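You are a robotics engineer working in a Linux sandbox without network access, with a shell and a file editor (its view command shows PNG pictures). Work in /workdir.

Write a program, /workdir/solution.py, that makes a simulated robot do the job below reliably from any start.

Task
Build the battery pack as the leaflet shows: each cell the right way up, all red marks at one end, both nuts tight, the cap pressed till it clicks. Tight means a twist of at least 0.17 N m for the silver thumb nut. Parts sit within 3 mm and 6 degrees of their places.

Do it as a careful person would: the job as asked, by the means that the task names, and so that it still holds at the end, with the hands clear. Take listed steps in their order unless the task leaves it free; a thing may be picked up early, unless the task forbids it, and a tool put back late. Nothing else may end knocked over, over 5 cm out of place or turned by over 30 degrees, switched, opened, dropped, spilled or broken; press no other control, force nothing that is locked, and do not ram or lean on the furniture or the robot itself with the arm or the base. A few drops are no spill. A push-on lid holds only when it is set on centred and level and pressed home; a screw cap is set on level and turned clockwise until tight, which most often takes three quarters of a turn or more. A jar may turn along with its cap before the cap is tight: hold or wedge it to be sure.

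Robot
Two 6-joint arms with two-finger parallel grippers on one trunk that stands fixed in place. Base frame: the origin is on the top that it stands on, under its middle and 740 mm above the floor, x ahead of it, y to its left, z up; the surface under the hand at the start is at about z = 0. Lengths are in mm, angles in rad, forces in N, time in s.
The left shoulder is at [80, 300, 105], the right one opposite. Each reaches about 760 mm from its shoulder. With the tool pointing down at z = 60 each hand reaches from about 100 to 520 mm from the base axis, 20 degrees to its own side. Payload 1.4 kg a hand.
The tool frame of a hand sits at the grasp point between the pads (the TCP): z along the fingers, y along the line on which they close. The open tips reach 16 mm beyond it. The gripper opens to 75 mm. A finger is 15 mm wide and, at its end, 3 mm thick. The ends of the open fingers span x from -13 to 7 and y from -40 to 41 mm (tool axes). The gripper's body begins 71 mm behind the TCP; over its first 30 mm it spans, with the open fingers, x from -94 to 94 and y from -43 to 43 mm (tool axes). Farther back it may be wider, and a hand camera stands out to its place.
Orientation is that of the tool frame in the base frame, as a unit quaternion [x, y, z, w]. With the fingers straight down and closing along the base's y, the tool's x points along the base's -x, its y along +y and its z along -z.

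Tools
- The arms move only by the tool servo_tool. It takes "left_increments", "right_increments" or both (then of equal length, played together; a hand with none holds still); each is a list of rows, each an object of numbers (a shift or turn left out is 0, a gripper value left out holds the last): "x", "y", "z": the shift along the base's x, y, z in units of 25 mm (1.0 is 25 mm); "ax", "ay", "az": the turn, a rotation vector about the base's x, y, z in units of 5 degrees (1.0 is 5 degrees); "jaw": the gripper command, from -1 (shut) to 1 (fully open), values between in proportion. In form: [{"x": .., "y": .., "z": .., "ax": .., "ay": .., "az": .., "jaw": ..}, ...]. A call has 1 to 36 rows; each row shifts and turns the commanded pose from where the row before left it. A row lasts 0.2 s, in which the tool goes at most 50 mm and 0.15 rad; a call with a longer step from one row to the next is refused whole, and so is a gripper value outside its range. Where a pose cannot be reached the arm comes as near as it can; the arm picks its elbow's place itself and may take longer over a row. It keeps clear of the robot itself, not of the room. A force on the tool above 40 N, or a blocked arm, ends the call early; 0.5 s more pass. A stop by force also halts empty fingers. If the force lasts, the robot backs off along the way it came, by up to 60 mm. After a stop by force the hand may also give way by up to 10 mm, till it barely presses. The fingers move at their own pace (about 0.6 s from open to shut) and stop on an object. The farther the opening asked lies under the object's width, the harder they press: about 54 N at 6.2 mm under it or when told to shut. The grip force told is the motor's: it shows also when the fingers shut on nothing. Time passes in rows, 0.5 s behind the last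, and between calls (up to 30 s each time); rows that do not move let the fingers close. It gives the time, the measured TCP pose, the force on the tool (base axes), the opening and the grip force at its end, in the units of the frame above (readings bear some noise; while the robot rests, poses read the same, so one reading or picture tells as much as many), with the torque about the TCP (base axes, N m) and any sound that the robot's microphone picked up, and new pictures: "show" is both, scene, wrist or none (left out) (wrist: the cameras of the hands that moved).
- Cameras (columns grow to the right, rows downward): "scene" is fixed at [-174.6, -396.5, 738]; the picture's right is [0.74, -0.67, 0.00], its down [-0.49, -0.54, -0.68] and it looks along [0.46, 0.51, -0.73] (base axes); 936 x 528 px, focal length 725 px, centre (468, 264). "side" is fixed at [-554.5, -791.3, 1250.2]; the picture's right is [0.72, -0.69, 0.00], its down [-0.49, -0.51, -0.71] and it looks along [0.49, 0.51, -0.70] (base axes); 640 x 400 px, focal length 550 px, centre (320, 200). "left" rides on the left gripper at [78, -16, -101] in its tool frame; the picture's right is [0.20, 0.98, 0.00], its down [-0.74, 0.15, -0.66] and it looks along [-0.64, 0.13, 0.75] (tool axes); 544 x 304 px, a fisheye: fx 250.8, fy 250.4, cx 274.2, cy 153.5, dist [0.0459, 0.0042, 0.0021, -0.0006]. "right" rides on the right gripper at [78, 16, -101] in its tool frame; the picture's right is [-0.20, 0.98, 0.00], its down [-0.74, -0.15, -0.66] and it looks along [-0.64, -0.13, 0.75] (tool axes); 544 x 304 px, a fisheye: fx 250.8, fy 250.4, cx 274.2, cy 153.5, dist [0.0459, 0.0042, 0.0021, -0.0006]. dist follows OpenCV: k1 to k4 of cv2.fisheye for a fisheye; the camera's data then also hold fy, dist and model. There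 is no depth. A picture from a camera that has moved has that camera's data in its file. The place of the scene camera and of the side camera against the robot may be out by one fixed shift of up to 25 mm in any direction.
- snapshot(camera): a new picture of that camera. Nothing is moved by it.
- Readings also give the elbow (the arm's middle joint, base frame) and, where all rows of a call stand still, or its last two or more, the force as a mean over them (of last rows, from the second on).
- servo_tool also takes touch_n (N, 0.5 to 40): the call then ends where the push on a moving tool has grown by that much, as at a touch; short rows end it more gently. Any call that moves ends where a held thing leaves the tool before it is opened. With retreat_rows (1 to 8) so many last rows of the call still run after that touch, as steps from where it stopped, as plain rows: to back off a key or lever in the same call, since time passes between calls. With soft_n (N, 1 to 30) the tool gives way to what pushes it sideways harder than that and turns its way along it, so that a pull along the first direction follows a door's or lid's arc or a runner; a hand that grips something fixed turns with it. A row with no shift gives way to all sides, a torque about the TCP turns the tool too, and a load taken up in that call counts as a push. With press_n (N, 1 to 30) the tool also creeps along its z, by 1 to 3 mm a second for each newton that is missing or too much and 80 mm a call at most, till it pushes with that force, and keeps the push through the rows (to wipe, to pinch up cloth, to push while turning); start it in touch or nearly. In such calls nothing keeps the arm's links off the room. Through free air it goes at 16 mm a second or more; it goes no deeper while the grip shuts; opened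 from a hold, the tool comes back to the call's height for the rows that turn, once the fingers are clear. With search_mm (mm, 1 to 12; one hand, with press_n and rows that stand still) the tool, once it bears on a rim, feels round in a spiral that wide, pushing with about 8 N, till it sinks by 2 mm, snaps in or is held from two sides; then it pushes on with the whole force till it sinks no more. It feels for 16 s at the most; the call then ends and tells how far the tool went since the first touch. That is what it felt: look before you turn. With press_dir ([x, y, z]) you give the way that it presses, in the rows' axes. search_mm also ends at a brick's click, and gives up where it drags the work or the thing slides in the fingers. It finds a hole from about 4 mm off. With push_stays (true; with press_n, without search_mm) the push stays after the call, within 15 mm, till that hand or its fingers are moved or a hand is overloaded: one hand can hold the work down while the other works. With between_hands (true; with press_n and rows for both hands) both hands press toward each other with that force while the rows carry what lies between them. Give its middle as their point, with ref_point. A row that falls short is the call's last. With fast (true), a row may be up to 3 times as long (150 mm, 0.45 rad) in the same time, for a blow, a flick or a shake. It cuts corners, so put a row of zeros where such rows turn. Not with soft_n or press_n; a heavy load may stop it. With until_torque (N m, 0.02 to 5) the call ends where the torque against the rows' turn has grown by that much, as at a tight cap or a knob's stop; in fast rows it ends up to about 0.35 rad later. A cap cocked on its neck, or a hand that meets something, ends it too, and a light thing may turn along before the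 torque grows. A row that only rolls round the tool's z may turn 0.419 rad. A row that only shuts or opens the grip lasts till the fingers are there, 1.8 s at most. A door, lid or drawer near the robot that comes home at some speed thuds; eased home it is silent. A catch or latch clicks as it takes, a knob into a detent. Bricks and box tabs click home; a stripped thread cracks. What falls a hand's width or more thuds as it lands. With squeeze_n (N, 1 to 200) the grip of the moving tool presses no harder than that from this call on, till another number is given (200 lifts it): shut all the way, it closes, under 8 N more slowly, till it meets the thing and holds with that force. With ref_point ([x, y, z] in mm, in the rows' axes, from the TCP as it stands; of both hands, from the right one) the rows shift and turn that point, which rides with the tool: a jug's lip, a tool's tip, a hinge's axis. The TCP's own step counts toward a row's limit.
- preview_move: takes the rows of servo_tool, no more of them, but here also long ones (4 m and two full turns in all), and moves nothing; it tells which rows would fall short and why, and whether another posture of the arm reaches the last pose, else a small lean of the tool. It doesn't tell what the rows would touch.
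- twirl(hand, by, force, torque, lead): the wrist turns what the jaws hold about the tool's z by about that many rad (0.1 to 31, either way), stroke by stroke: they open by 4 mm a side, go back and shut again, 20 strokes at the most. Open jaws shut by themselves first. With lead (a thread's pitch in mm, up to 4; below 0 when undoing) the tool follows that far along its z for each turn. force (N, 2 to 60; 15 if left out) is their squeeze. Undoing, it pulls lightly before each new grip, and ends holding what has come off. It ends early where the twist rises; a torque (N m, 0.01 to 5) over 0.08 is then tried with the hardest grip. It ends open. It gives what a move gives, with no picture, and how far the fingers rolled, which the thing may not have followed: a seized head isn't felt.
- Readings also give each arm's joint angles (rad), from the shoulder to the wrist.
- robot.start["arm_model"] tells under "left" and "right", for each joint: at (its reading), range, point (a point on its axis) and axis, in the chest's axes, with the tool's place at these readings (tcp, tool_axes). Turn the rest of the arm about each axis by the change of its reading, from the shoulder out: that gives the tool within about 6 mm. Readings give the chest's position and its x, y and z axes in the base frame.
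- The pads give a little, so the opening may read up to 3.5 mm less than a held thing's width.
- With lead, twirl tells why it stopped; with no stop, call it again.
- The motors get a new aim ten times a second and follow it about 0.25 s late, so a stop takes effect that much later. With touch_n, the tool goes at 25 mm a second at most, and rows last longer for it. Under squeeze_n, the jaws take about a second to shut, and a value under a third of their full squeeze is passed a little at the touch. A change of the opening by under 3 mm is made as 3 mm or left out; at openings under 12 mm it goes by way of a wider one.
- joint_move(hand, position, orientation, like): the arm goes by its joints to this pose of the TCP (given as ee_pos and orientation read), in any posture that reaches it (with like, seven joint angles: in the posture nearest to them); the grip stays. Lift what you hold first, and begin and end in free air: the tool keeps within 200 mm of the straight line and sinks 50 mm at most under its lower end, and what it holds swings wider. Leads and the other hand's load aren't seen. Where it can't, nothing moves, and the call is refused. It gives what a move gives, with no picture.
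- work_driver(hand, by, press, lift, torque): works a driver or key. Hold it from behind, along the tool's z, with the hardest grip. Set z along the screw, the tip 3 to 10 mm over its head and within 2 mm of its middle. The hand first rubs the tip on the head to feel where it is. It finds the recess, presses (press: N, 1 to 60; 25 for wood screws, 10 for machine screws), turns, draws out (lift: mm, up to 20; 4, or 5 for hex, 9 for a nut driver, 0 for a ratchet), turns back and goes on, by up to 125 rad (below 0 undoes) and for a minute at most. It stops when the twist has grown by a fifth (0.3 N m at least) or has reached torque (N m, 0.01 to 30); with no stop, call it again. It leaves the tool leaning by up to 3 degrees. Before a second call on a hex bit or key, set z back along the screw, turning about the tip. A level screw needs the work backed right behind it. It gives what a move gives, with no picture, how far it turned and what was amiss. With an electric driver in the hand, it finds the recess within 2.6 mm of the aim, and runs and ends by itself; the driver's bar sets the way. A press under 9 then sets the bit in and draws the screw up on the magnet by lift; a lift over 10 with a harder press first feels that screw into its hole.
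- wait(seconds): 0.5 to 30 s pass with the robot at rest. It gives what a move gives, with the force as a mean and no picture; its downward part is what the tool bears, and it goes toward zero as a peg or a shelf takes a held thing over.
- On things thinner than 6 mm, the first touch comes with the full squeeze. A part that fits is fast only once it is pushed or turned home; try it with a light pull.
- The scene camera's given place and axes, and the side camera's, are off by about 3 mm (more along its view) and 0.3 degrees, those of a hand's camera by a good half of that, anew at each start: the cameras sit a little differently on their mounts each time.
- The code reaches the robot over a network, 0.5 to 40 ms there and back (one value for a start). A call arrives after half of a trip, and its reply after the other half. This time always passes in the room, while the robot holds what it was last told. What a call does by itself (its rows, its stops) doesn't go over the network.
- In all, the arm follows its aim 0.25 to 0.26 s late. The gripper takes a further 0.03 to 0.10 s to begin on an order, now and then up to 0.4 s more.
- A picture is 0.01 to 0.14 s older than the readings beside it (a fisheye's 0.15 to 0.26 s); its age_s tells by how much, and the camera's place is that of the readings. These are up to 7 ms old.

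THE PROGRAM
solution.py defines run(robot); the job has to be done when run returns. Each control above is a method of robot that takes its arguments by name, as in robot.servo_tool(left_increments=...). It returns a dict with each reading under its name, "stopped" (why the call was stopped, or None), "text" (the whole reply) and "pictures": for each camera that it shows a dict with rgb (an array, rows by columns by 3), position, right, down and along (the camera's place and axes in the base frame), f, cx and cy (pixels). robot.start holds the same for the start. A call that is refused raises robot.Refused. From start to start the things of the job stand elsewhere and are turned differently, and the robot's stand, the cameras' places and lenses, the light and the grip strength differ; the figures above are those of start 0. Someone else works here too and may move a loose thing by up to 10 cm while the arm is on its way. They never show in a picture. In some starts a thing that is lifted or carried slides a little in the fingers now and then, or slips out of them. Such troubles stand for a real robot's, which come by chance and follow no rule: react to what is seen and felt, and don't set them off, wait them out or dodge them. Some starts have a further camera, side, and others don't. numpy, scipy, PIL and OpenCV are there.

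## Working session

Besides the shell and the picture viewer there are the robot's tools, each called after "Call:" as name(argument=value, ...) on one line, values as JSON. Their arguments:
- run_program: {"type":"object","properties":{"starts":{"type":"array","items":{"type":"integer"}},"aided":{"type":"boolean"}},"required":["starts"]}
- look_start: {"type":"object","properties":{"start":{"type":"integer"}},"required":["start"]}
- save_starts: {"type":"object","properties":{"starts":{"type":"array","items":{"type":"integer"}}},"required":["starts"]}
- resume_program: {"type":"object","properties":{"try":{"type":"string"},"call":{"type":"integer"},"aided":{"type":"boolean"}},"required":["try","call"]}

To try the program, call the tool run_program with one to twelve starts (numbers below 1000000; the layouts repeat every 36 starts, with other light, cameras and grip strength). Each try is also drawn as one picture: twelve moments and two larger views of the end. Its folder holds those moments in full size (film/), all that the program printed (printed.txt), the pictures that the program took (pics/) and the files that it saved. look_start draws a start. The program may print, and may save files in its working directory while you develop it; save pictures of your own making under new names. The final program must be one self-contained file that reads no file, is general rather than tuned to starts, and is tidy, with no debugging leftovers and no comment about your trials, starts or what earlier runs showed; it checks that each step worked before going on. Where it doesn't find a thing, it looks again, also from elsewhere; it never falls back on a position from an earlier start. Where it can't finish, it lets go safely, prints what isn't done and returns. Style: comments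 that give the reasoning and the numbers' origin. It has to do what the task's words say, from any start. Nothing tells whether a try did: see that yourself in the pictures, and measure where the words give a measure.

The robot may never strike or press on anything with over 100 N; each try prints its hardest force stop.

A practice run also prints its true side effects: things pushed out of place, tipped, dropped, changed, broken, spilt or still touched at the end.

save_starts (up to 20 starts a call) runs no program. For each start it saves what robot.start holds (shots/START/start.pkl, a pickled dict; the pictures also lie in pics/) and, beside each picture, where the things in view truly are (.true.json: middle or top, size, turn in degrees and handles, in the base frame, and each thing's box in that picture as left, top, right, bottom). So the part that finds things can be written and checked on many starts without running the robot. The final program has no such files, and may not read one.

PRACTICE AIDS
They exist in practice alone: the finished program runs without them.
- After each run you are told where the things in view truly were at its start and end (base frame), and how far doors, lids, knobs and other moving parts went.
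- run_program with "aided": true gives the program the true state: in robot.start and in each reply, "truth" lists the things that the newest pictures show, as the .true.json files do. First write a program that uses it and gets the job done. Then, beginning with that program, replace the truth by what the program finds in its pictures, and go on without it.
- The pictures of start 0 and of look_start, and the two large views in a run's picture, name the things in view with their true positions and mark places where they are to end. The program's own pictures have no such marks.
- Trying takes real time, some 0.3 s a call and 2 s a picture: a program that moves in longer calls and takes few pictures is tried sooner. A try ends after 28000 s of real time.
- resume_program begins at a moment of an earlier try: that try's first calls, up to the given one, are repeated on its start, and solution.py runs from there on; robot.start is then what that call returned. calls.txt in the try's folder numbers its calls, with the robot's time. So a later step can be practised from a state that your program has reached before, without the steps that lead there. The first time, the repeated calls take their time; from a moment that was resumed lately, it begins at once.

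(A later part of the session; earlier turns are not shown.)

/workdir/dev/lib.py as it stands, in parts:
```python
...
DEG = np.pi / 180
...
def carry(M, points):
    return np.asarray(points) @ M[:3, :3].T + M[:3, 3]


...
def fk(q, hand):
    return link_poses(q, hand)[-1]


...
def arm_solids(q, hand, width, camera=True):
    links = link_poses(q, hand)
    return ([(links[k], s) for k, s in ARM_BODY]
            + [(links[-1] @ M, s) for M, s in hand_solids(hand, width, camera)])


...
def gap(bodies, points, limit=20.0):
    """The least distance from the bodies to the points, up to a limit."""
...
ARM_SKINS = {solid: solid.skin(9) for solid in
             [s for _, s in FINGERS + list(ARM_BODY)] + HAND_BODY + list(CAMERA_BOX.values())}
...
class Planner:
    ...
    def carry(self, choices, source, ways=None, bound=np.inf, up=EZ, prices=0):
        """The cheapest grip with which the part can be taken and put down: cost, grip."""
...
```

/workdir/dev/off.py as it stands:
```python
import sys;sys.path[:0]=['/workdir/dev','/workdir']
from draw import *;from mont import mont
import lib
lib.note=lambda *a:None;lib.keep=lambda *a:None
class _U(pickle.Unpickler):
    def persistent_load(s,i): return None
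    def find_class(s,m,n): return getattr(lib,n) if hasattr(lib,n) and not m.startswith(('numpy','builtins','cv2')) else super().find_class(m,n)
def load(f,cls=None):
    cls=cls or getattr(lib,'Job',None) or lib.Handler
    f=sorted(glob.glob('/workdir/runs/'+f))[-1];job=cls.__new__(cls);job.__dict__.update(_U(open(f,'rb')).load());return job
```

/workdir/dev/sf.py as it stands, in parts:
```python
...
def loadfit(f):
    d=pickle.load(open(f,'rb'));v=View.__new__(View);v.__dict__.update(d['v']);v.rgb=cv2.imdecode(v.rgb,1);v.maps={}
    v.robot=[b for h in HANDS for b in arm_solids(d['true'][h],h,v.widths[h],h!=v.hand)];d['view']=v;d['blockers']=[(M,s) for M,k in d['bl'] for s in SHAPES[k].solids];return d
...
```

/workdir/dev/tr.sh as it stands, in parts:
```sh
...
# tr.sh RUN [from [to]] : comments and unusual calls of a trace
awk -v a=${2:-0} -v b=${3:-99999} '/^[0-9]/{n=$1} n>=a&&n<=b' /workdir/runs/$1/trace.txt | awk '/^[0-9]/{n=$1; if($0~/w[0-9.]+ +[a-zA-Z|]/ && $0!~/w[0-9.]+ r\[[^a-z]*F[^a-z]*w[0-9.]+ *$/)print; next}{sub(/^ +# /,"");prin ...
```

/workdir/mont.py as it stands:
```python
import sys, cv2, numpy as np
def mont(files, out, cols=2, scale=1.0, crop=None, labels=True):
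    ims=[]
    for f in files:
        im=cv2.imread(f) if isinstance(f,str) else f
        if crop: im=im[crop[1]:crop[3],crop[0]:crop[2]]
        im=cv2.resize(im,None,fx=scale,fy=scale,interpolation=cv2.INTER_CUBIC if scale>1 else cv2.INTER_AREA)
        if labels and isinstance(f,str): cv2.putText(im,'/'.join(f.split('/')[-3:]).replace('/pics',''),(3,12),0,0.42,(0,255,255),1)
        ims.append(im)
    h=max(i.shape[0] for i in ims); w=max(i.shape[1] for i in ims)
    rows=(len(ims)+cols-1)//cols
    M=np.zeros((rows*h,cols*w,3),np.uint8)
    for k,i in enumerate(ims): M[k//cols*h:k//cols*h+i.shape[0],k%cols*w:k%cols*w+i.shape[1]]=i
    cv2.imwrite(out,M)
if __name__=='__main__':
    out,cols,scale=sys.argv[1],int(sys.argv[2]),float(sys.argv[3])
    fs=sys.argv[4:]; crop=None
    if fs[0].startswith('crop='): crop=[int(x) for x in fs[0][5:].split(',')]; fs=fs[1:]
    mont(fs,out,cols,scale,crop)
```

Call:
run_program(starts=[0,4,5,9])

```text
start 0: the program ran to its end; ended at 1552 s after 1212 calls; force stops 0; side effects: none; picture: runs/037_start0/film.png
truly, at the start (base frame, mm): cell case middle [363.0, -66.0, 51.0], turned 156.0 degrees; teal cell middle [263.0, 347.0, 33.0], turned 28.0 degrees; teal cell middle [308.0, 136.0, 39.0], turned -90.0 degrees; teal cell middle [200.0, 256.0, 15.0], turned -86.0 degrees; teal cell middle [203.0, 211.0, 15.0], turned -86.0 degrees; teal cell middle [308.0, 91.0, 39.0], turned -90.0 degrees; teal cell middle [308.0, 46.0, 39.0], turned -90.0 degrees; teal cell middle [206.0, 164.0, 15.0], turned -86.0 degrees; teal cell middle [209.0, 121.0, 15.0], turned -86.0 degrees; yellow side panel middle [401.0, 248.0, 31.0], turned -83.0 degrees; yellow side panel middle [440.0, 253.0, 31.0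], turned -83.0 degrees; white cell frame middle [177.0, -175.0, 5.0], turned -97.0 degrees; red contact plate middle [484.0, -59.0, 6.0], turned -120.0 degrees; blue bridge plate middle [464.0, 29.0, 6.0], turned 177.0 degrees; black contact plate middle [385.0, 151.0, 6.0], turned 66.0 degrees; green balance board middle [156.0, 8.0, 10.0], turned 11.0 degrees
truly, at the end (base frame, mm): cell case middle [274.0, -58.0, 51.0], turned 92.0 degrees; teal cell middle [263.0, -93.0, 37.0], turned -75.0 degrees; teal cell middle [286.0, -45.0, 37.0], turned -178.0 degrees; teal cell middle [261.0, -22.0, 37.0], turned -170.0 degrees; teal cell middle [262.0, -70.0, 37.0], turned -81.0 degrees; teal cell middle [261.0, -46.0, 37.0], turned -133.0 degrees; teal cell middle [287.0, -93.0, 37.0], turned -72.0 degrees; teal cell middle [285.0, -21.0, 37.0], turned -22.0 degrees; teal cell middle [286.0, -69.0, 37.0], turned -110.0 degrees; yellow side panel middle [249.0, -58.0, 37.0], turned -88.0 degrees; yellow side panel middle [299.0, -56.0, 37.0], turned -88.0 degrees; white cell frame middle [274.0, -57.0, 68.0], turned -88.0 degrees; blue bridge plate middle [274.0, -57.0, 75.0], turned 91.0 degrees; black contact plate middle [273.0, -21.0, 75.0], turned -88.0 degrees; green balance board middle [274.0, -58.0, 84.0], turned 92.0 degrees; grey pack cover middle [274.0, -57.0, 93.0], turned 92.0 degrees
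761 s: the board is not where it was
909 s: the nut does not sit in its place
917 s: the nut is not where it was
1118 s: the nut does not go in
1243 s: the nut does not go in
1382 s: the nut does not go in
1525 s: the nut does not go in
STOPPED at 18 put in the nut at x -60, y 0 of the case the nut does not go in

start 4: the program ran to its end; ended at 1328 s after 742 calls; force stops 0; side effects: none; picture: runs/037_start4/film.png
truly, at the start (base frame, mm): cell case middle [321.0, -10.0, 51.0], turned -65.0 degrees; teal cell middle [490.0, 267.0, 33.0], turned -7.0 degrees; teal cell middle [322.0, 254.0, 39.0], turned -108.0 degrees; teal cell middle [182.0, 274.0, 15.0], turned -78.0 degrees; teal cell middle [191.0, 230.0, 15.0], turned -78.0 degrees; teal cell middle [308.0, 211.0, 39.0], turned -108.0 degrees; teal cell middle [295.0, 168.0, 39.0], turned -108.0 degrees; teal cell middle [201.0, 183.0, 15.0], turned -78.0 degrees; teal cell middle [210.0, 141.0, 15.0], turned -78.0 degrees; yellow side panel middle [406.0, 171.0, 31.0], turned -72.0 degrees; yellow side panel middle [444.0, 184.0, 31.0], turned -72.0 degrees; white cell frame middle [200.0, -73.0, 18.0], turned -85.0 degrees; red contact plate middle [474.0, -77.0, 6.0], turned -173.0 degrees; blue bridge plate middle [435.0, 7.0, 6.0], turned -84.0 degrees; black contact plate middle [407.0, 73.0, 6.0], turned 5.0 degrees; green balance board middle [303.0, -258.0, 17.0], turned 133.0 degrees
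truly, at the end (base frame, mm): cell case middle [288.0, 8.0, 51.0], turned -89.0 degrees; teal cell middle [299.0, 44.0, 37.0], turned -37.0 degrees; teal cell middle [300.0, -4.0, 37.0], turned 132.0 degrees; teal cell middle [301.0, -27.0, 37.0], turned -21.0 degrees; teal cell middle [277.0, -28.0, 37.0], turned 115.0 degrees; teal cell middle [277.0, -4.0, 37.0], turned 102.0 degrees; teal cell middle [275.0, 44.0, 37.0], turned -93.0 degrees; teal cell middle [275.0, 20.0, 37.0], turned 126.0 degrees; teal cell middle [300.0, 21.0, 37.0], turned 85.0 degrees; yellow side panel middle [313.0, 8.0, 37.0], turned -89.0 degrees; yellow side panel middle [263.0, 8.0, 37.0], turned -89.0 degrees; white cell frame middle [288.0, 8.0, 68.0], turned -89.0 degrees; red contact plate middle [286.0, 43.0, 75.0], turned -88.0 degrees; blue bridge plate middle [288.0, 9.0, 75.0], turned -89.0 degrees; black contact plate middle [290.0, -28.0, 75.0], turned 91.0 degrees; green balance board middle [288.0, 8.0, 84.0], turned -89.0 degrees
1094 s: the nut does not sit in its place
1100 s: no hand can get at the nut
1154 s: no hand can get at the nut
1213 s: no hand can get at the nut
1270 s: no hand can get at the nut
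1328 s: no hand can get at the nut
STOPPED at 20 put in the nut at x 60, y 0 of the case no hand can get at the nut

start 5: the program ran to its end; ended at 1557 s after 1028 calls; force stops 0; side effects: none; picture: runs/037_start5/film.png
truly, at the start (base frame, mm): cell case middle [340.0, 15.0, 51.0], turned 4.0 degrees; teal cell middle [295.0, 278.0, 33.0], turned 152.0 degrees; teal cell middle [348.0, 181.0, 39.0], turned -83.0 degrees; teal cell middle [238.0, 229.0, 15.0], turned -94.0 degrees; teal cell middle [234.0, 184.0, 15.0], turned -94.0 degrees; teal cell middle [354.0, 136.0, 39.0], turned -83.0 degrees; teal cell middle [359.0, 91.0, 39.0], turned -83.0 degrees; teal cell middle [231.0, 137.0, 15.0], turned -94.0 degrees; teal cell middle [228.0, 95.0, 15.0], turned -94.0 degrees; yellow side panel middle [421.0, 200.0, 31.0], turned -78.0 degrees; yellow side panel middle [460.0, 209.0, 31.0], turned -78.0 degrees; white cell frame middle [378.0, -89.0, 5.0], turned 170.0 degrees; red contact plate middle [487.0, -91.0, 6.0], turned -22.0 degrees; blue bridge plate middle [478.0, 73.0, 6.0], turned 56.0 degrees; black contact plate middle [85.0, -16.0, 6.0], turned 154.0 degrees; green balance board middle [379.0, -266.0, 17.0], turned 153.0 degrees
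truly, at the end (base frame, mm): cell case middle [166.0, -46.0, 51.0], turned 78.0 degrees; teal cell middle [170.0, -83.0, 37.0], turned -43.0 degrees; teal cell middle [156.0, -31.0, 37.0], turned -68.0 degrees; teal cell middle [185.0, -13.0, 37.0], turned 5.0 degrees; teal cell middle [161.0, -8.0, 37.0], turned 89.0 degrees; teal cell middle [146.0, -78.0, 37.0], turned -158.0 degrees; teal cell middle [180.0, -37.0, 37.0], turned -157.0 degrees; teal cell middle [175.0, -60.0, 37.0], turned 112.0 degrees; teal cell middle [151.0, -55.0, 37.0], turned -23.0 degrees; yellow side panel middle [142.0, -40.0, 37.0], turned -102.0 degrees; yellow side panel middle [191.0, -51.0, 37.0], turned -102.0 degrees; white cell frame middle [166.0, -46.0, 68.0], turned -102.0 degrees; red contact plate middle [157.0, -81.0, 75.0], turned 78.0 degrees; blue bridge plate middle [165.0, -45.0, 75.0], turned 78.0 degrees; black contact plate middle [173.0, -11.0, 75.0], turned -103.0 degrees; green balance board middle [165.0, -46.0, 84.0], turned 78.0 degrees
96 s: the nut is not where it was
839 s: the frame does not go in
880 s: the frame does not sit in its place
913 s: the frame does not sit in its place
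1151 s: the board slipped from the fingers
1264 s: the fingers missed the cover
1277 s: the right arm stopped on its way: stopped in row 21 (right hand): the arm was blocked (arm near the robot's body); the commanded pose is now the measured one
1528 s: the fingers missed the nut
1557 s: the pack cannot be held where it stands
1557 s: the pack cannot be held where it stands
1557 s: the pack cannot be held where it stands
1557 s: the pack cannot be held where it stands
1557 s: the pack cannot be held where it stands
1557 s: the pack cannot be held where it stands
STOPPED at 21 tighten the second nut the pack cannot be held where it stands

start 9: the program ran to its end; ended at 857 s after 529 calls; force stops 0; side effects: none; picture: runs/037_start9/film.png
truly, at the start (base frame, mm): cell case middle [316.0, -82.0, 51.0], turned 93.0 degrees; teal cell middle [374.0, 237.0, 33.0], turned 112.0 degrees; teal cell middle [343.0, 127.0, 39.0], turned -101.0 degrees; teal cell middle [220.0, 144.0, 15.0], turned -122.0 degrees; teal cell middle [196.0, 106.0, 15.0], turned -122.0 degrees; teal cell middle [334.0, 83.0, 39.0], turned -101.0 degrees; teal cell middle [325.0, 39.0, 39.0], turned -101.0 degrees; teal cell middle [171.0, 66.0, 15.0], turned -122.0 degrees; teal cell middle [149.0, 30.0, 15.0], turned -122.0 degrees; yellow side panel middle [431.0, 83.0, 31.0], turned -86.0 degrees; yellow side panel middle [471.0, 86.0, 31.0], turned -86.0 degrees; white cell frame middle [177.0, -193.0, 13.0], turned -41.0 degrees; red contact plate middle [410.0, -406.0, 6.0], turned -59.0 degrees; blue bridge plate middle [427.0, -91.0, 6.0], turned 73.0 degrees; black contact plate middle [574.0, 152.0, 6.0], turned -128.0 degrees; green balance board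 middle [440.0, -196.0, 11.0], turned 84.0 degrees
truly, at the end (base frame, mm): cell case middle [247.0, -33.0, 51.0], turned 90.0 degrees; teal cell middle [235.0, 3.0, 37.0], turned -54.0 degrees; teal cell middle [259.0, 3.0, 37.0], turned 14.0 degrees; teal cell middle [259.0, -69.0, 37.0], turned -87.0 degrees; teal cell middle [235.0, -68.0, 37.0], turned 124.0 degrees; teal cell middle [235.0, -45.0, 37.0], turned 97.0 degrees; teal cell middle [259.0, -44.0, 37.0], turned -112.0 degrees; yellow side panel middle [221.0, -33.0, 37.0], turned -90.0 degrees; yellow side panel middle [273.0, -33.0, 37.0], turned -90.0 degrees; white cell frame middle [247.0, -33.0, 68.0], turned -90.0 degrees; red contact plate middle [247.0, -69.0, 75.0], turned 90.0 degrees; blue bridge plate middle [248.0, -33.0, 75.0], turned 91.0 degrees; black contact plate middle [248.0, 4.0, 75.0], turned -90.0 degrees; green balance board middle [246.0, -32.0, 84.0], turned 90.0 degrees; grey pack cover middle [192.0, -347.0, 17.0], turned 50.0 degrees; silver thumb nut middle [182.0, -58.0, 6.0], turned -97.0 degrees
295 s: the cell slipped from the fingers
788 s: the fingers missed the cover
799 s: the right arm stopped on its way: stopped in row 17 (right hand): the arm was blocked (arm near the robot's body); the commanded pose is now the measured one
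811 s: the right arm stopped on its way: out of reach
822 s: the right arm stopped on its way: out of reach
834 s: the right arm stopped on its way: out of reach
851 s: the fingers missed the cover
STOPPED at 17 put in the cover at x 0, y 0 of the case the fingers missed the cover
```

```bash
cd /workdir; cat /tmp/dry1.txt | cut -c1-900; for s in 0 4 5 9; do echo "== $s"; grep -n "FAILED\|times" runs/037_start$s/trace.txt | cut -c1-150 | head -20; done
```

```text
Traceback (most recent call last):
  File "/workdir/dev/dry.py", line 43, in <module>
    try: j.attempt(*d)
         ~~~~~~~~~^^^^
  File "/workdir/dev/lib.py", line 2249, in attempt
    return deed(*arguments)
  File "/workdir/dev/lib.py", line 2174, in run_down
    nut = next(t for t in self.seated() if t.place is place)
StopIteration
== 0
845:   # FAILED the board is not where it was
1012:   # FAILED the nut does not sit in its place
1020:   # FAILED the nut is not where it was
1287:   # FAILED the nut does not go in
1495:   # FAILED the nut does not go in
1719:   # FAILED the nut does not go in
1951:   # FAILED the nut does not go in
1952:   # times [45, 91, 29, 25, 34, 34, 57, 66, 30, 34, 66, 93, 28, 42, 32, 45, 107, 24]
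== 4
1096:   # FAILED the nut does not sit in its place
1100:   # FAILED no hand can get at the nut
1127:   # FAILED no hand can get at the nut
1154:   # FAILED no hand can get at the nut
1181:   # FAILED no hand can get at the nut
1208:   # FAILED no hand can get at the nut
1209:   # times [45, 42, 26, 30, 27, 31, 55, 80, 35, 38, 57, 106, 34, 42, 23, 32, 33, 27, 42, 171]
== 5
78:   # FAILED the nut is not where it was
933:   # FAILED the frame does not go in
992:   # FAILED the frame does not sit in its place
1035:   # FAILED the frame does not sit in its place
1360:   # FAILED the board slipped from the fingers
1452:   # FAILED the fingers missed the cover
1458:   # FAILED the right arm stopped on its way: stopped in row 21 (right hand): the arm was blocked (arm near the robot's body); the commanded pose
1636:   # FAILED the fingers missed the nut
1679:   # FAILED the pack cannot be held where it stands
1680:   # FAILED the pack cannot be held where it stands
1681:   # FAILED the pack cannot be held where it stands
1682:   # FAILED the pack cannot be held where it stands
1683:   # FAILED the pack cannot be held where it stands
1684:   # FAILED the pack cannot be held where it stands
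1685:   # times [45, 178, 32, 26, 37, 34, 64, 60, 28, 30, 66, 69, 282, 41, 37, 80, 135, 67, 28, 179, 34]
== 9
310:   # FAILED the cell slipped from the fingers
873:   # FAILED the fingers missed the cover
879:   # FAILED the right arm stopped on its way: stopped in row 17 (right hand): the arm was blocked (arm near the robot's body); the commanded pose 
887:   # FAILED the right arm stopped on its way: out of reach
895:   # FAILED the right arm stopped on its way: out of reach
903:   # FAILED the right arm stopped on its way: out of reach
920:   # FAILED the fingers missed the cover
921:   # times [45, 41, 27, 26, 31, 40, 63, 154, 26, 26, 69, 60, 29, 41, 27, 42, 31]
```

View /workdir/runs/037_start0/film.png

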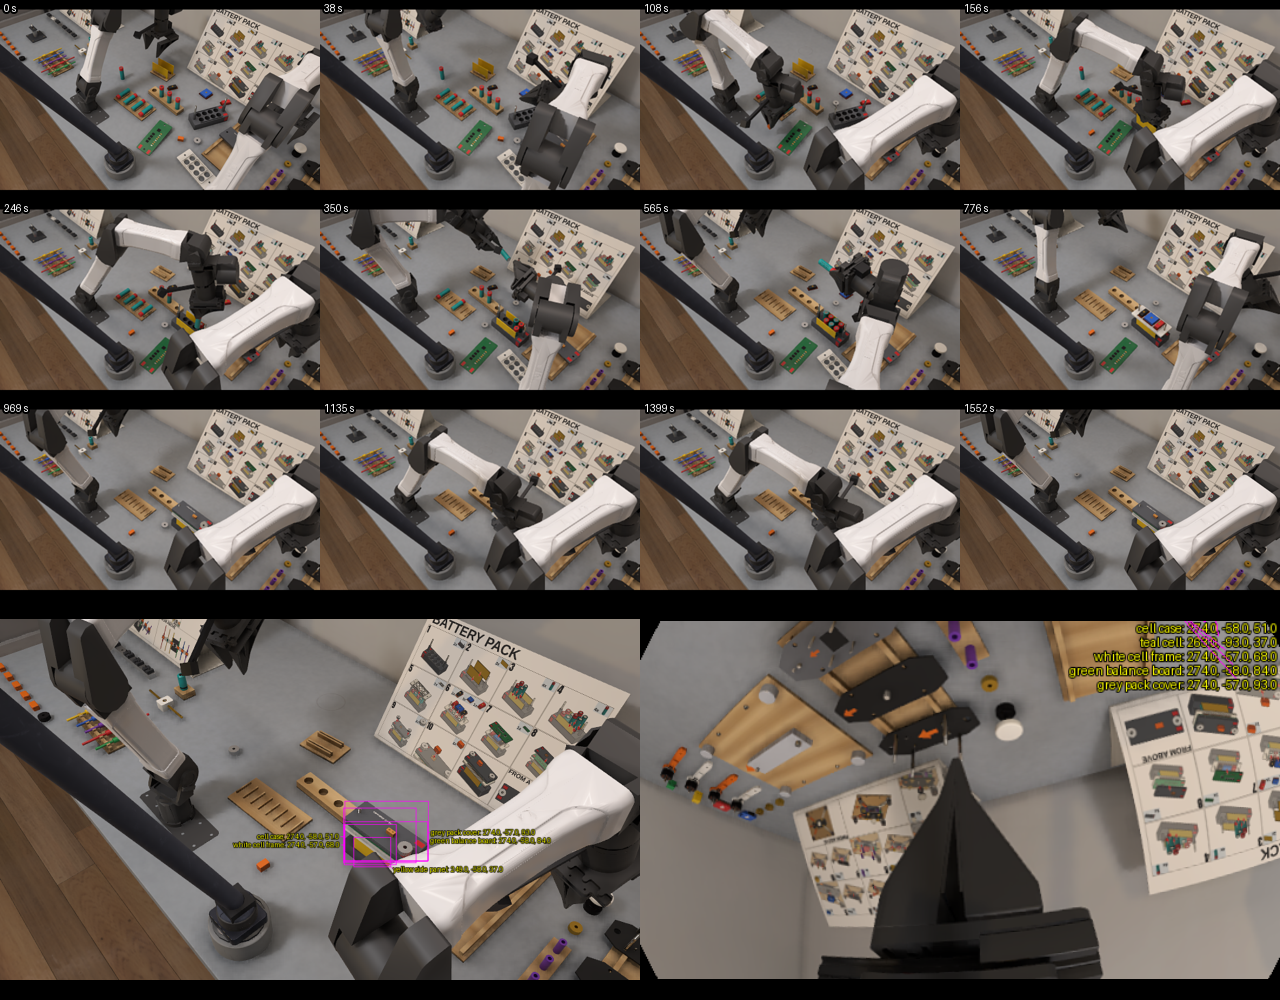

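```bash
cd /workdir && ls -la --time-style=full-iso runs/037_start*/keep | awk '{print $7,$9}' | grep -v "^ \|\.$" | awk 'NR%6==1' | tr '\n' ';'; echo; for s in 0; do sed -n '835,846p;985,1021p' runs/037_start$s/trace.txt | grep "#" | cut -c1-150; done; echo; sed -n '1060,1097p' runs/037_start4/trace.txt | grep "#" | cut -c1-150
```

```text
12:06:58.987431432 0023_s1.pkl;12:12:24.550096617 0195_s7.pkl;12:18:48.883105849 0382_s13.pkl;12:06:59.064389097 0023_s1.pkl;12:11:08.160153530 0166_s7.pkl;12:17:56.345877840 0356_s13.pkl;12:21:34.938334481 0506_s19.pkl;12:12:12.299480487 0175_s5.pkl;12:17:55.738229996 0360_s11.pkl;12:30:39.724389279 0883_s17.pkl;12:07:37.252444941 0039_s2.pkl;12:14:29.028208857 0238_s8.pkl;12:19:20.704810122 0402_s14.pkl;
   # fit184 l frame q0.80 n64 ok d[0.8, -0.1, -0.3] [0.0, -0.1, 0.0] sd[0.9, 0.8, 0.9]
   # fit185 l case q0.79 n38 ok d[-0.1, -0.0, -0.1] [0.1, -0.0, 0.0] sd[0.4, 0.3, 0.6]
   # fit186 l black plate q0.64 n58 ok d[-0.0, 0.6, 1.4] [1.2, -4.0, -0.0] sd[1.1, 1.0, 2.1]
   # seated True [ 0.  -0.6  1.3] [-1.2  4.  -0. ]
   # STEP 16 put in the board at x 0, y 0 of the case
   # plan board right 0.22 pitch 8 [10.  0. 15.]
   # fit187 r board q0.00 n113 BAD d[0.1, 0.0, 0.1] [0.0, -0.1, -0.0] sd[3.2, 3.2, 4.1]
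   # FAILED the board is not where it was
   # fit216 r case q0.44 n39 BAD d[-0.3, 0.4, -0.3] [0.1, -0.0, -0.1] sd[0.4, 0.5, 0.5]
   # fit217 r nut q0.90 n36 ok d[0.1, 0.2, -0.2] [0.3, 0.0, -0.0] sd[0.4, 0.9, 0.9]
   # fit218 r cover q0.84 n124 ok d[0.1, 0.3, -0.3] [0.3, -0.0, 0.0] sd[0.3, 0.4, 0.4]
   # fit219 r case q0.52 n39 ok d[-0.3, 0.4, -0.4] [0.1, -0.0, -0.1] sd[0.4, 0.5, 0.5]
   # fit220 r nut q0.91 n37 ok d[0.1, 0.1, -0.1] [0.2, -0.0, -0.0] sd[0.4, 0.8, 0.8]
   # hover [ 0.2 -0.5  0.5]
   # lower 99 [ 0.1 -1.2  1.5]
   # fit221 r cover q0.79 n114 ok d[0.4, 0.1, -0.3] [0.2, -0.1, 0.0] sd[0.7, 0.9, 0.8]
   # fit222 r case q0.56 n31 ok d[-0.2, 0.1, -0.2] [0.0, -0.0, -0.0] sd[0.4, 0.4, 0.5]
   # fit223 r nut q0.49 n58 BAD d[1.4, -4.6, -5.2] [6.5, 4.6, -0.3] sd[1.0, 1.0, 2.1]
   # fit224 r cover q0.77 n110 ok d[-0.2, 0.0, -0.1] [0.1, 0.0, -0.0] sd[0.7, 0.9, 0.7]
   # fit225 r case q0.73 n26 ok d[-0.2, 0.1, -0.2] [0.0, -0.0, -0.0] sd[0.4, 0.4, 0.5]
   # fit226 r nut q0.51 n43 BAD d[1.1, -4.8, -5.1] [10.0, 1.0, -0.0] sd[1.0, 1.0, 2.1]
   # fit227 r cover q0.78 n100 ok d[0.1, -0.2, -0.1] [0.0, -0.0, -0.0] sd[0.7, 0.8, 0.7]
   # fit228 r case q0.74 n18 ok d[-0.0, 0.1, -0.1] [-0.0, -0.0, -0.0] sd[0.4, 0.4, 0.5]
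   # fit229 r nut q0.48 n44 BAD d[1.0, -5.2, -4.5] [11.4, -1.0, 0.1] sd[1.0, 1.0, 2.1]
   # seated False [-0.  0. -0.] [-0. -0. -0.]
   # FAILED the nut does not sit in its place
   # plan nut right 0.32 pitch 16 [ 2. -6. 20.]
   # fit230 r nut q0.47 n58 BAD d[-0.1, -6.3, -2.3] [2.5, 2.4, 0.4] sd[1.7, 1.7, 2.4]
   # FAILED the nut is not where it was

   # lower 99 [ 1.2 -0.4  2.6]
   # hover [0.3 1.4 0.4]
   # lower 99 [0.  1.1 2.3]
   # fit223 r cover q0.60 n108 ok d[0.3, -0.6, 0.4] [-0.0, 0.0, -0.0] sd[1.0, 1.0, 1.0]
   # fit224 r case q0.52 n67 ok d[-0.4, 0.1, 0.0] [0.0, 0.0, 0.1] sd[0.5, 0.4, 0.6]
   # fit225 r nut q0.86 n35 ok d[-0.9, 0.6, -0.8] [0.2, 0.8, -0.1] sd[0.5, 0.4, 0.6]
   # hover [-0.2 -0.6 -1.3]
   # lower 99 [-0.5 -0.2  1.4]
   # fit226 r cover q0.65 n113 ok d[0.9, 0.3, 0.1] [-0.0, -0.1, -0.1] sd[0.9, 0.8, 0.9]
   # fit227 r case q0.60 n60 ok d[-0.3, 0.1, 0.0] [0.0, 0.0, 0.1] sd[0.5, 0.3, 0.5]
   # fit228 r nut q0.12 n58 BAD d[0.3, -0.0, -0.4] [0.4, 0.3, -0.0] sd[1.1, 1.0, 2.1]
   # fit229 r cover q0.74 n131 ok d[0.2, 0.4, 0.4] [0.0, -0.0, -0.1] sd[0.8, 0.8, 0.9]
   # fit230 r case q0.56 n59 ok d[0.0, -0.1, -0.0] [-0.0, -0.0, 0.0] sd[0.5, 0.3, 0.5]
   # fit231 r nut q0.12 n58 BAD d[0.4, 0.4, 0.0] [-1.7, -0.7, 0.0] sd[1.1, 1.0, 2.1]
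   # fit232 r cover q0.71 n138 ok d[0.5, 0.3, 0.2] [0.0, -0.1, -0.1] sd[0.8, 0.8, 0.8]
   # fit233 r case q0.63 n57 ok d[0.0, -0.1, -0.0] [0.0, -0.0, 0.0] sd[0.4, 0.3, 0.6]
   # fit234 r nut q0.60 n15 ok d[2.9, -0.7, -18.7] [1.1, 4.4, -0.0] sd[1.1, 1.0, 2.1]
   # seated True [  2.8  -0.7 -18.7] [1.1 4.4 0. ]
   # FAILED the nut does not sit in its place
```

```bash
cd /workdir && cat dev/sf.py; sed -n '858,921p' runs/037_start9/trace.txt | sed 's/attempt>//;s/fit>bring>fetch>//' | cut -c1-220
```

```text
"""python3 dev/sf.py RUN[,RUN] [k=3 w=110 h=90 c=6 kind=.. raw=1] idx.. : refit and draw"""
import sys;sys.path[:0]=['/workdir/dev','/workdir']
from draw import *;from mont import mont
def loadfit(f):
    d=pickle.load(open(f,'rb'));v=View.__new__(View);v.__dict__.update(d['v']);v.rgb=cv2.imdecode(v.rgb,1);v.maps={}
    v.robot=[b for h in HANDS for b in arm_solids(d['true'][h],h,v.widths[h],h!=v.hand)];d['view']=v;d['blockers']=[(M,s) for M,k in d['bl'] for s in SHAPES[k].solids];return d
def refit(d): return Fit([d['view']],SHAPES[d['kind']],d['guess'],d['prior'],d['blockers'])
if __name__=='__main__':
    o=dict(k=3,w=110,h=90,c=5,kind='',raw=0,n=40);idx=[]
    for a in sys.argv[2:]:
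        if '=' in a: k,x=a.split('=');o[k]=x if k=='kind' else float(x)
        else: idx.append(int(a))
    ims=[]
    for run in sys.argv[1].split(','):
        for f in sorted(glob.glob(f'/workdir/runs/{run}/fits/*.pkl')):
            i=int(f[-7:-4])
            if idx and i not in idx: continue
            if not any(k in pickle.load(open(f,'rb'))['kind'] for k in o['kind'].split(',')): continue
            d=loadfit(f);ft=refit(d)
            if not ft.traces: print(i,'no traces');continue
            ims.append(showfit(ft,k=o['k'],size=(o['w'],o['h']),label=f"{run.split('start')[1]}/{i} {d['kind']}",raw=o['raw']))
    mont(ims[:int(o['n'])],'/workdir/v/a.png',int(o['c']),1)
   # fit179 r board q0.91 n135 ok d[0.5, 0.1, 0.4] [-0.1, -0.3, 0.1] sd[1.1, 1.1, 2.1]
   # seated True [0.4 0.1 0.4] [-0.1 -0.3  0.1]
   # STEP 17 put in the cover at x 0, y 0 of the case
   # plan cover right 1.39 pitch 8 [10.  0. 18.]
487 t783.5 take>close_in>travel n12  r[192.3, -333.1, 69.8] F[0, 1, 0] w74.9  
488 t784.2 take>close_in>see>look n1 {'show': 'wrist'} r[192.3, -333.4, 69.9] F[1, 1, 1] w74.9  
   # fit180 r cover q0.75 n88 ok d[0.1, -0.0, 0.2] [-0.1, -0.2, -0.1] sd[1.0, 1.1, 0.8]
489 t784.8 take>close_in>glide n2  r[192.3, -333.3, 69.9] F[0, 0, -1] w74.9 stopped in row 1 (right hand): the arm was blocked (arm near the robot's body); the commanded pose is now the measured one stops so far: 1 | sto
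490 t785.5 take>close_in>see>look n1 {'show': 'wrist'} r[192.3, -333.3, 69.9] F[-1, 0, 0] w74.9  stops so far: 1
   # fit181 r cover q0.76 n88 ok d[-0.0, 0.0, 0.0] [-0.0, -0.1, -0.0] sd[0.4, 0.2, 0.5]
491 t786.5 take>close_in>glide n5  r[192.8, -334.3, 67.7] F[1, 0, 0] w74.9  right hand out of reach, approached as far as the arm can: row 2 (row 2: the arm would meet the robot's body; short by 9.0 mm and 0.0 rad) | sto
492 t787.2 take>close_in>settle n1  r[192.8, -334.3, 67.7] F[0, 1, 0] w74.9  right hand out of reach, approached as far as the arm can: row 1 (row 1: the arm would meet the robot's body; short by 27.0 mm and 0.0 rad) | s
   # grip miss [ -5.8  -1.5 -38.6]
493 t788.5 take>shut>jaws n2  r[192.6, -333.7, 66.8] F[0, 0, 0] w0.0  stops so far: 1
   # width 0.0 of 58
   # FAILED the fingers missed the cover
494 t789.6 back_off>jaws n2  r[192.6, -333.8, 66.8] F[0, 0, 0] w12.0  stops so far: 1
495 t790.9 back_off>withdraw>glide n4  r[184.9, -327.7, 105.2] F[0, 1, 0] w12.0  stops so far: 1
496 t794.2 back_off>park>travel n13  r[261.8, -349.7, 233.4] F[0, 0, -1] w12.0  stops so far: 1
   # plan cover right 2.21 pitch 16 [ 8.  0. 18.]
497 t799.0 take>close_in>travel n17  r[202.4, -334.2, 94.5] F[0, 0, 0] w74.9 stopped in row 17 (right hand): the arm was blocked (arm near the robot's body); the commanded pose is now the measured one stops so far: 2 | s
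   # FAILED the right arm stopped on its way: stopped in row 17 (right hand): the arm was blocked (arm near the robot's body); the commanded pose is now the measured one
498 t799.9 back_off>jaws n2  r[202.4, -334.2, 94.5] F[0, 1, -1] w74.9  stops so far: 2
499 t801.2 back_off>withdraw>glide n4  r[193.3, -325.3, 134.4] F[-1, -1, -4] w74.9  stops so far: 2
500 t804.5 back_off>park>travel n13  r[261.6, -350.6, 236.0] F[-1, 0, -2] w74.9  stops so far: 2
   # plan cover right 3.51 pitch 16 [ 8.  0. 18.]
501 t809.4 take>close_in>travel n17  r[199.0, -336.2, 91.2] F[0, 0, 1] w74.9  right hand out of reach, approached as far as the arm can: row 16 (row 16: the arm would meet the robot's body; short by 12.0 mm and 0.052 rad
502 t810.2 take>close_in>travel n2  r[199.0, -336.2, 91.2] F[0, 1, 0] w74.9  right hand out of reach, approached as far as the arm can: row 1 (row 1: the arm would meet the robot's body; short by 11.0 mm and 0.052 rad) |
503 t810.9 take>close_in>travel n2  r[199.0, -336.2, 91.2] F[1, 0, 0] w74.9  right hand out of reach, approached as far as the arm can: row 1 (row 1: the arm would meet the robot's body; short by 12.0 mm and 0.052 rad) |
   # FAILED the right arm stopped on its way: out of reach
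504 t811.8 back_off>jaws n2  r[199.0, -336.2, 91.2] F[0, 0, 1] w74.9  stops so far: 2
505 t813.1 back_off>withdraw>glide n4  r[190.7, -328.2, 129.7] F[-2, 0, -2] w74.9  stops so far: 2
506 t816.4 back_off>park>travel n13  r[262.6, -350.7, 236.3] F[-2, 2, -5] w74.9  stops so far: 2
   # plan cover right 2.22 pitch 16 [ 8.  0. 18.]
507 t821.0 take>close_in>travel n17  r[198.9, -335.6, 89.3] F[1, 0, 2] w74.9  right hand out of reach, approached as far as the arm can: row 16 (row 16: the arm would meet the robot's body; short by 12.0 mm and 0.052 rad
508 t821.7 take>close_in>travel n2  r[198.9, -335.7, 89.3] F[0, -1, 1] w74.9  right hand out of reach, approached as far as the arm can: row 1 (row 1: the arm would meet the robot's body; short by 10.0 mm and 0.052 rad) 
509 t822.5 take>close_in>travel n2  r[198.9, -335.7, 89.2] F[0, -1, 2] w74.9  right hand out of reach, approached as far as the arm can: row 1 (row 1: the arm would meet the robot's body; short by 11.0 mm and 0.052 rad) 
   # FAILED the right arm stopped on its way: out of reach
510 t823.4 back_off>jaws n2  r[198.9, -335.7, 89.2] F[0, 1, 1] w74.9  stops so far: 2
511 t824.7 back_off>withdraw>glide n4  r[190.4, -327.0, 127.7] F[-1, -2, -2] w74.9  stops so far: 2
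512 t828.0 back_off>park>travel n13  r[263.6, -349.3, 235.9] F[-1, -2, -2] w74.9  stops so far: 2
   # plan cover right 3.25 pitch 24 [20.  0. 18.]
513 t832.9 take>close_in>travel n17  r[206.8, -325.2, 83.9] F[0, 0, 0] w74.9  right hand out of reach, approached as far as the arm can: row 16 (row 16: the arm would meet the robot's body; short by 5.0 mm and 0.017 rad)
514 t833.7 take>close_in>travel n2  r[206.7, -325.5, 83.9] F[0, 0, 0] w74.9  right hand out of reach, approached as far as the arm can: row 1 (row 1: the arm would meet the robot's body; short by 8.0 mm and 0.035 rad) | 
515 t834.4 take>close_in>travel n2  r[206.7, -325.5, 83.9] F[0, 1, 1] w74.9  right hand out of reach, approached as far as the arm can: row 1 (row 1: the arm would meet the robot's body; short by 8.0 mm and 0.035 rad) | 
   # FAILED the right arm stopped on its way: out of reach
516 t835.3 back_off>jaws n2  r[206.7, -325.5, 83.8] F[0, 0, 1] w74.9  stops so far: 2
517 t836.7 back_off>withdraw>glide n4  r[197.4, -318.8, 122.5] F[-1, 0, -2] w74.9  stops so far: 2
518 t840.0 back_off>park>travel n13  r[259.8, -351.8, 235.8] F[1, 0, 1] w74.9  stops so far: 2
   # plan cover right 4.03 pitch 16 [22.  0. 18.]
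519 t845.3 take>close_in>travel n17  r[200.5, -324.7, 75.1] F[0, 2, -2] w74.9  right hand out of reach, approached as far as the arm can: row 17 (row 17: the arm would meet the robot's body; short by 6.0 mm and 0.017 rad
520 t846.2 take>close_in>travel n2  r[200.4, -324.7, 74.6] F[-1, 1, 1] w74.9  stops so far: 2
521 t846.9 take>close_in>see>look n1 {'show': 'wrist'} r[200.4, -324.7, 74.6] F[1, 0, 1] w74.9  stops so far: 2
   # fit182 r cover q0.80 n80 ok d[-0.6, 1.4, -0.7] [0.3, 0.1, -0.0] sd[1.0, 1.2, 0.8]
522 t847.7 take>close_in>glide n2  r[200.4, -324.7, 74.6] F[0, 1, 1] w74.9  right hand out of reach, approached as far as the arm can: row 1 (row 1: the arm would meet the robot's body; short by 11.0 mm and 0.0 rad) | st
523 t848.4 take>close_in>see>look n1 {'show': 'wrist'} r[200.4, -324.7, 74.6] F[0, 0, 1] w74.9  stops so far: 2
   # fit183 r cover q0.82 n80 ok d[0.0, 0.0, -0.0] [0.0, 0.0, -0.0] sd[0.4, 0.2, 0.5]
524 t849.1 take>close_in>glide n6  r[200.3, -324.7, 74.6] F[0, 0, 0] w74.9  right hand out of reach, approached as far as the arm can: row 1 (row 1: the arm would meet the robot's body; short by 4.0 mm and 0.0 rad) | sto
525 t849.8 take>close_in>settle n1  r[200.3, -324.7, 74.6] F[1, 0, -1] w74.9  right hand out of reach, approached as far as the arm can: row 1 (row 1: the arm would meet the robot's body; short by 32.0 mm and 0.017 rad) 
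   # grip miss [-14.2  -3.3 -44.1]
526 t851.1 take>shut>jaws n2  r[200.7, -324.1, 74.0] F[0, 1, 0] w0.0  stops so far: 2
   # width 0.0 of 58
   # FAILED the fingers missed the cover
   # times [45, 41, 27, 26, 31, 40, 63, 154, 26, 26, 69, 60, 29, 41, 27, 42, 31]
```

```bash
cd /workdir && grep -h "robot's body\|other arm\|itself" runs/037_start*/trace.txt | grep -o "(row [0-9]*: [^;]*;\|blocked ([^)]*)" | sed 's/row [0-9]*//' | sort | uniq -c; grep -h "out of reach\|blocked" runs/037_start[045]/trace.txt | cut -c1-330 | head -12; cat > /tmp/a.py <<'EOF'
from off import *
from sf import loadfit
np.set_printoptions(precision=2,suppress=True,linewidth=170)
for i in (180,182):
    d=loadfit(f'/workdir/runs/037_start9/fits/{i}.pkl');q=d['view'].joints['right'];print(q/DEG)
    B=arm_solids(q,'right',75)
    for k in (0,1):
        P=carry(B[k][0],ARM_SKINS[B[k][1]]);print(k,[round(gap([b],P,200)) for b in B[3:]])
    print(fk(q,'right')[:3])
EOF
./py /tmp/a.py; ls runs/037_start9; grep -h -i "preview" -r runs/*/printed.txt | head -5
```

```text
     23 (: the arm would meet the robot's body;
      8 blocked (arm near the robot's body)
85 t193.0 attempt>site_case>put_aside>relocate>set_down>glide n3  l[165.1, 278.7, 42.7] F[0, -1, 0] w22.1  left hand out of reach, approached as far as the arm can: row 3 (row 3: the arm would meet the robot's body; short by 9.0 mm and 0.0 rad)
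86 t194.0 attempt>site_case>put_aside>relocate>set_down>glide n7  l[166.3, 278.7, 40.3] F[0, 0, 1] w22.1  left hand out of reach, approached as far as the arm can: row 2 (row 2: the arm would meet the robot's body; short by 4.0 mm and 0.0 rad)
889 t1261.4 attempt>fit>bring>fetch>take>close_in>glide n3  r[157.3, -226.1, 24.7] F[-2, -2, -2] w74.2  right hand out of reach, approached as far as the arm can: row 3 (row 3: the arm would meet the robot's body; short by 3.0 mm and 0.0 rad)
890 t1262.1 attempt>fit>bring>fetch>take>close_in>settle n1  r[157.3, -226.2, 24.6] F[-1, -1, -1] w74.2  right hand out of reach, approached as far as the arm can: row 1 (row 1: the arm would meet the robot's body; short by 6.0 mm and 0.0 rad)
895 t1277.1 attempt>fit>bring>fetch>take>close_in>travel n21  r[167.8, -231.7, 68.8] F[-1, 1, -1] w74.6 stopped in row 21 (right hand): the arm was blocked (arm near the robot's body); the commanded pose is now the measured one stops so far: 1 | stopped in row 21 (right hand): the arm was blocked (arm near the robot's body); the
   # FAILED the right arm stopped on its way: stopped in row 21 (right hand): the arm was blocked (arm near the robot's body); the commanded pose is now the measured one
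998 t1521.9 attempt>fit>bring>fetch>take>close_in>travel n8  l[171.7, 280.2, 73.6] F[2, 2, 1] w35.3  left hand out of reach, approached as far as the arm can: row 8 (row 8: the arm would meet the robot's body; short by 12.0 mm and 0.035 rad) | stops so far: 1
1001 t1524.3 attempt>fit>bring>fetch>take>close_in>glide n2  l[164.0, 278.7, 62.6] F[1, 0, 1] w35.3  left hand out of reach, approached as far as the arm can: row 1 (row 1: the arm would meet the robot's body; short by 10.0 mm and 0.017 rad) | stops so far: 1
1003 t1525.8 attempt>fit>bring>fetch>take>close_in>glide n5  l[164.0, 278.8, 62.6] F[0, 0, 1] w35.3  left hand out of reach, approached as far as the arm can: row 1 (row 1: the arm would meet the robot's body; short by 4.0 mm and 0.0 rad) | stops so far: 1
1004 t1526.6 attempt>fit>bring>fetch>take>close_in>settle n1  l[164.0, 278.8, 62.6] F[1, 0, 1] w35.3  left hand out of reach, approached as far as the arm can: row 1 (row 1: the arm would meet the robot's body; short by 30.0 mm and 0.017 rad) | stops so far: 1
[  0.4  -41.02  53.58  63.02  -0.01 -51.22]
0 [50, 27, 18, 12, 9, 79, 77, 77, 77, 18, 54, 17, 13]
1 [61, 34, 22, 9, 4, 75, 75, 75, 75, 18, 54, 26, 15]
[[  -0.6    -0.76    0.25  192.29]
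 [  -0.78    0.62    0.   -333.41]
 [  -0.16   -0.19   -0.97   69.89]]
[ -5.   -46.18  54.5   61.43   8.28 -56.21]
0 [49, 28, 21, 13, 10, 82, 77, 77, 77, 17, 53, 17, 10]
1 [59, 39, 25, 11, 4, 74, 74, 74, 74, 17, 53, 24, 12]
[[  -0.55   -0.76    0.35  200.49]
 [  -0.78    0.62    0.11 -324.55]
 [  -0.3    -0.21   -0.93   74.51]]
calls.txt
film
film.png
fits
keep
pics
printed.txt
solution.py
trace.txt
```

```bash
cd /workdir && ./py dev/sf.py 037_start0 k=4 w=90 h=75 c=4 220 223 226 230 && cp v/a.png v/b.png && ./py dev/sf.py 037_start4 k=4 w=90 h=75 c=4 225 228 231 234 && cp v/a.png v/c.png && ./py mont.py v/a.png 1 1 v/b.png v/c.png
```

```text
(no output)
```

View /workdir/v/a.png

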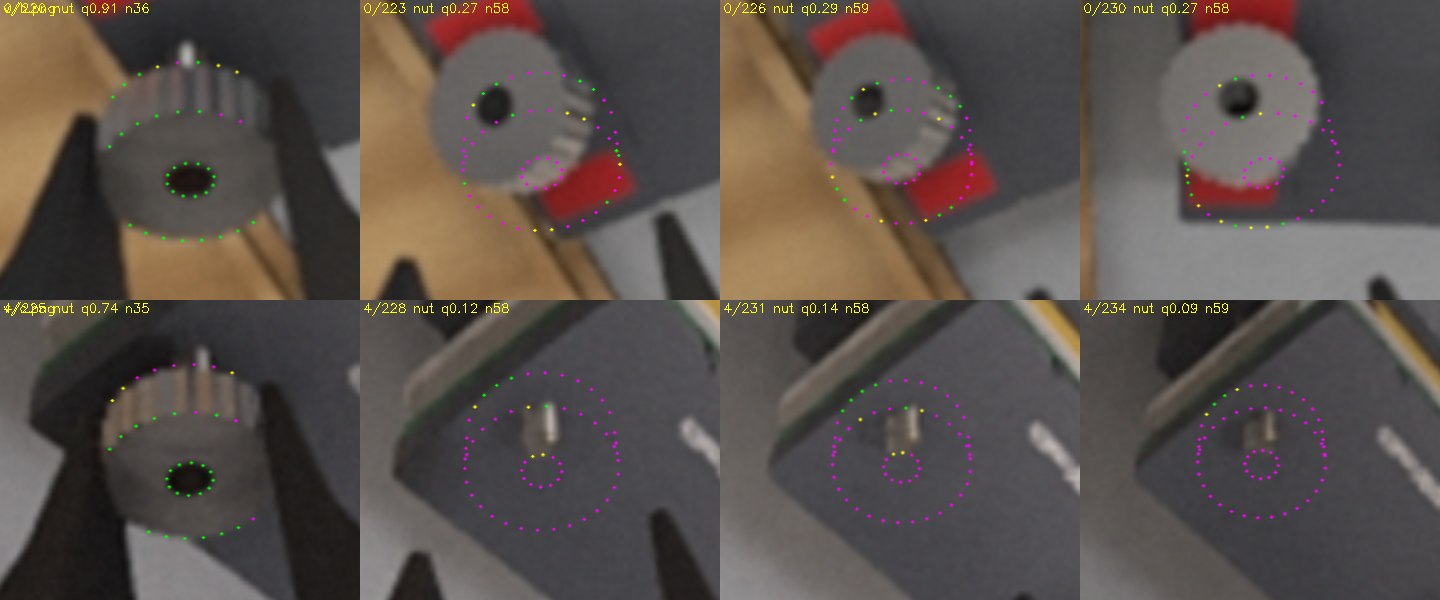

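```bash
cd /workdir && grep -h -B1 "# lower 99\|# lower 10" runs/02[5-9]_start1/trace.txt runs/03[0-5]_start1/trace.txt | grep "#" | tr '\n' ';' ; echo; for s in 4 5; do grep -h "# lower 99\|# nut \|seated\|STEP" runs/037_start$s/trace.txt | awk '/STEP 18/{p=1} p' | cut -c5-60| tr '\n' ';'; echo; done; sed -n '975,1000p' runs/037_start0/trace.txt | sed 's/attempt>//;s/fit>insert>//' | grep -v "# fit" | cut -c1-150; grep -c "lower 99" runs/037_start0/trace.txt;  grep -h "# lower 99" runs/037_start0/trace.txt | awk '{print $NF}' | tr '\n' ' ' | cut -c1-400
```

```text
   # lower 99 [ 0.1 -0.4  0.4];   # lower 99 [ 0.2  0.9 -0.8];   # lower 99 [ 0.5 -0.  -0.4];   # lower 100 [-0.1 -1.1  0.4];
 STEP 18 put in the nut at x -60, y 0 of the case; lower 99 [-0.2  0.1 -1. ]; seated True [-0.3  0.  -0.6] [-0.8 -1.   0. ]; STEP 19 run the first nut down; nut [-60.   0.  94.] False; STEP 20 put in the nut at x 60, y 0 of the case; lower 99 [-0.1  0.7  2.2]; lower 99 [-0.   0.6  2.3]; lower 99 [-1.2 -1.2  2.6]; lower 99 [ 0.1 -1.   2.4]; lower 99 [ 1.2 -0.4  2.6]; lower 99 [0.  1.1 2.3]; lower 99 [-0.5 -0.2  1.4]; seated True [  2.8  -0.7 -18.7] [1.1 4.4 0. ];
 STEP 18 put in the nut at x -60, y 0 of the case; lower 99 [ 1.6 -0.2  0.3]; seated True [ 0.6 -0.3 -0.5] [ 0.3  0.5 -0. ]; STEP 19 run the first nut down; nut [-59.9  -0.2  94. ] False; STEP 20 put in the nut at x 60, y 0 of the case; lower 99 [ 1.1 -0.9 -0.5]; seated True [ 0.4 -0.6  0. ] [1.3 0.6 0. ]; STEP 21 tighten the second nut;
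560 t889.9 fit>bring>fetch>take>close_in>settle n1  r[385.8, 20.1, 20.5] F[2, 1, -1] w35.1  
   # grip miss [0.4 0.4 1. ]
561 t891.0 fit>bring>fetch>take>shut>jaws n2  r[386.6, 20.1, 23.0] F[-1, -2, 0] w23.5  
   # width 23.5 of 23.5
562 t892.4 fit>bring>fetch>take>withdraw>glide n4  r[388.4, 20.5, 65.8] F[-5, -5, -2] w23.5  
563 t893.1 fit>bring>fetch>take>see>look n1 {'show': 'wrist'} r[388.3, 20.7, 66.0] F[-2, -2, -1] w23.5  
564 t898.3 approach>travel n20  r[264.7, -111.4, 132.4] F[1, 1, 1] w23.5  
565 t899.0 approach>see>look n1 {'show': 'wrist'} r[264.6, -111.3, 132.4] F[1, 1, 2] w23.5  
566 t899.9 enter>glide n1  r[265.4, -111.8, 129.5] F[-1, 0, 0] w23.5  
567 t900.6 enter>see>look n1 {'show': 'wrist'} r[265.3, -111.8, 129.6] F[0, 0, -1] w23.5  
   # hover [ 0.2 -0.5  0.5]
568 t901.8 enter>goes_in>goes_in><genexpr>>lower n3  r[265.7, -112.1, 122.8] F[2, 2, 7] w23.5  
   # lower 99 [ 0.1 -1.2  1.5]
569 t903.3 release>jaws n2  r[264.8, -112.0, 123.3] F[0, -1, 0] w32.5  
570 t904.5 release>withdraw>glide n3  r[265.8, -111.8, 152.5] F[-1, -1, -1] w32.5  
571 t905.2 release>see>look n1 {'show': 'wrist'} r[265.8, -111.8, 152.5] F[-2, -1, 0] w32.5  
113
1.5] 4.7] 5.9] 5.8] 5.2] 5.4] 5.4] 5.3] 5.5] 5.4] 5.2] 5.5] 5.7] 5.5] 5.2] 5.8] ] 5.3] 5.4] 6.1] 5.6] 5.5] 5.7] 5.6] 5.4] 5.4] ] 5.3] 5.1] ] 5.1] 4.9] ] 5.5] 5.3] 4.9] 5.1] 5.1] ] 5.2] 5.6] 5.1] 5.2] 4.8] 4.9] 4.9] 5.2] 5.2] 5.5] 5.2] 5.4] 5.3] 5.3] 5.3] ] 5.3] 4.8] 5.1] ] 4.9] 5.2] 5.] 5.1] 4.8] 4.8] 5.1] 5.2] 5.1] 4.8] 4.9] 4.8] 4.7] 4.9] 5.2] 5.1] 4.8] 5.3] ] 5.4] 5.2] 5.2] 5.2] ] 4.7] 4.8] ] 5
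```

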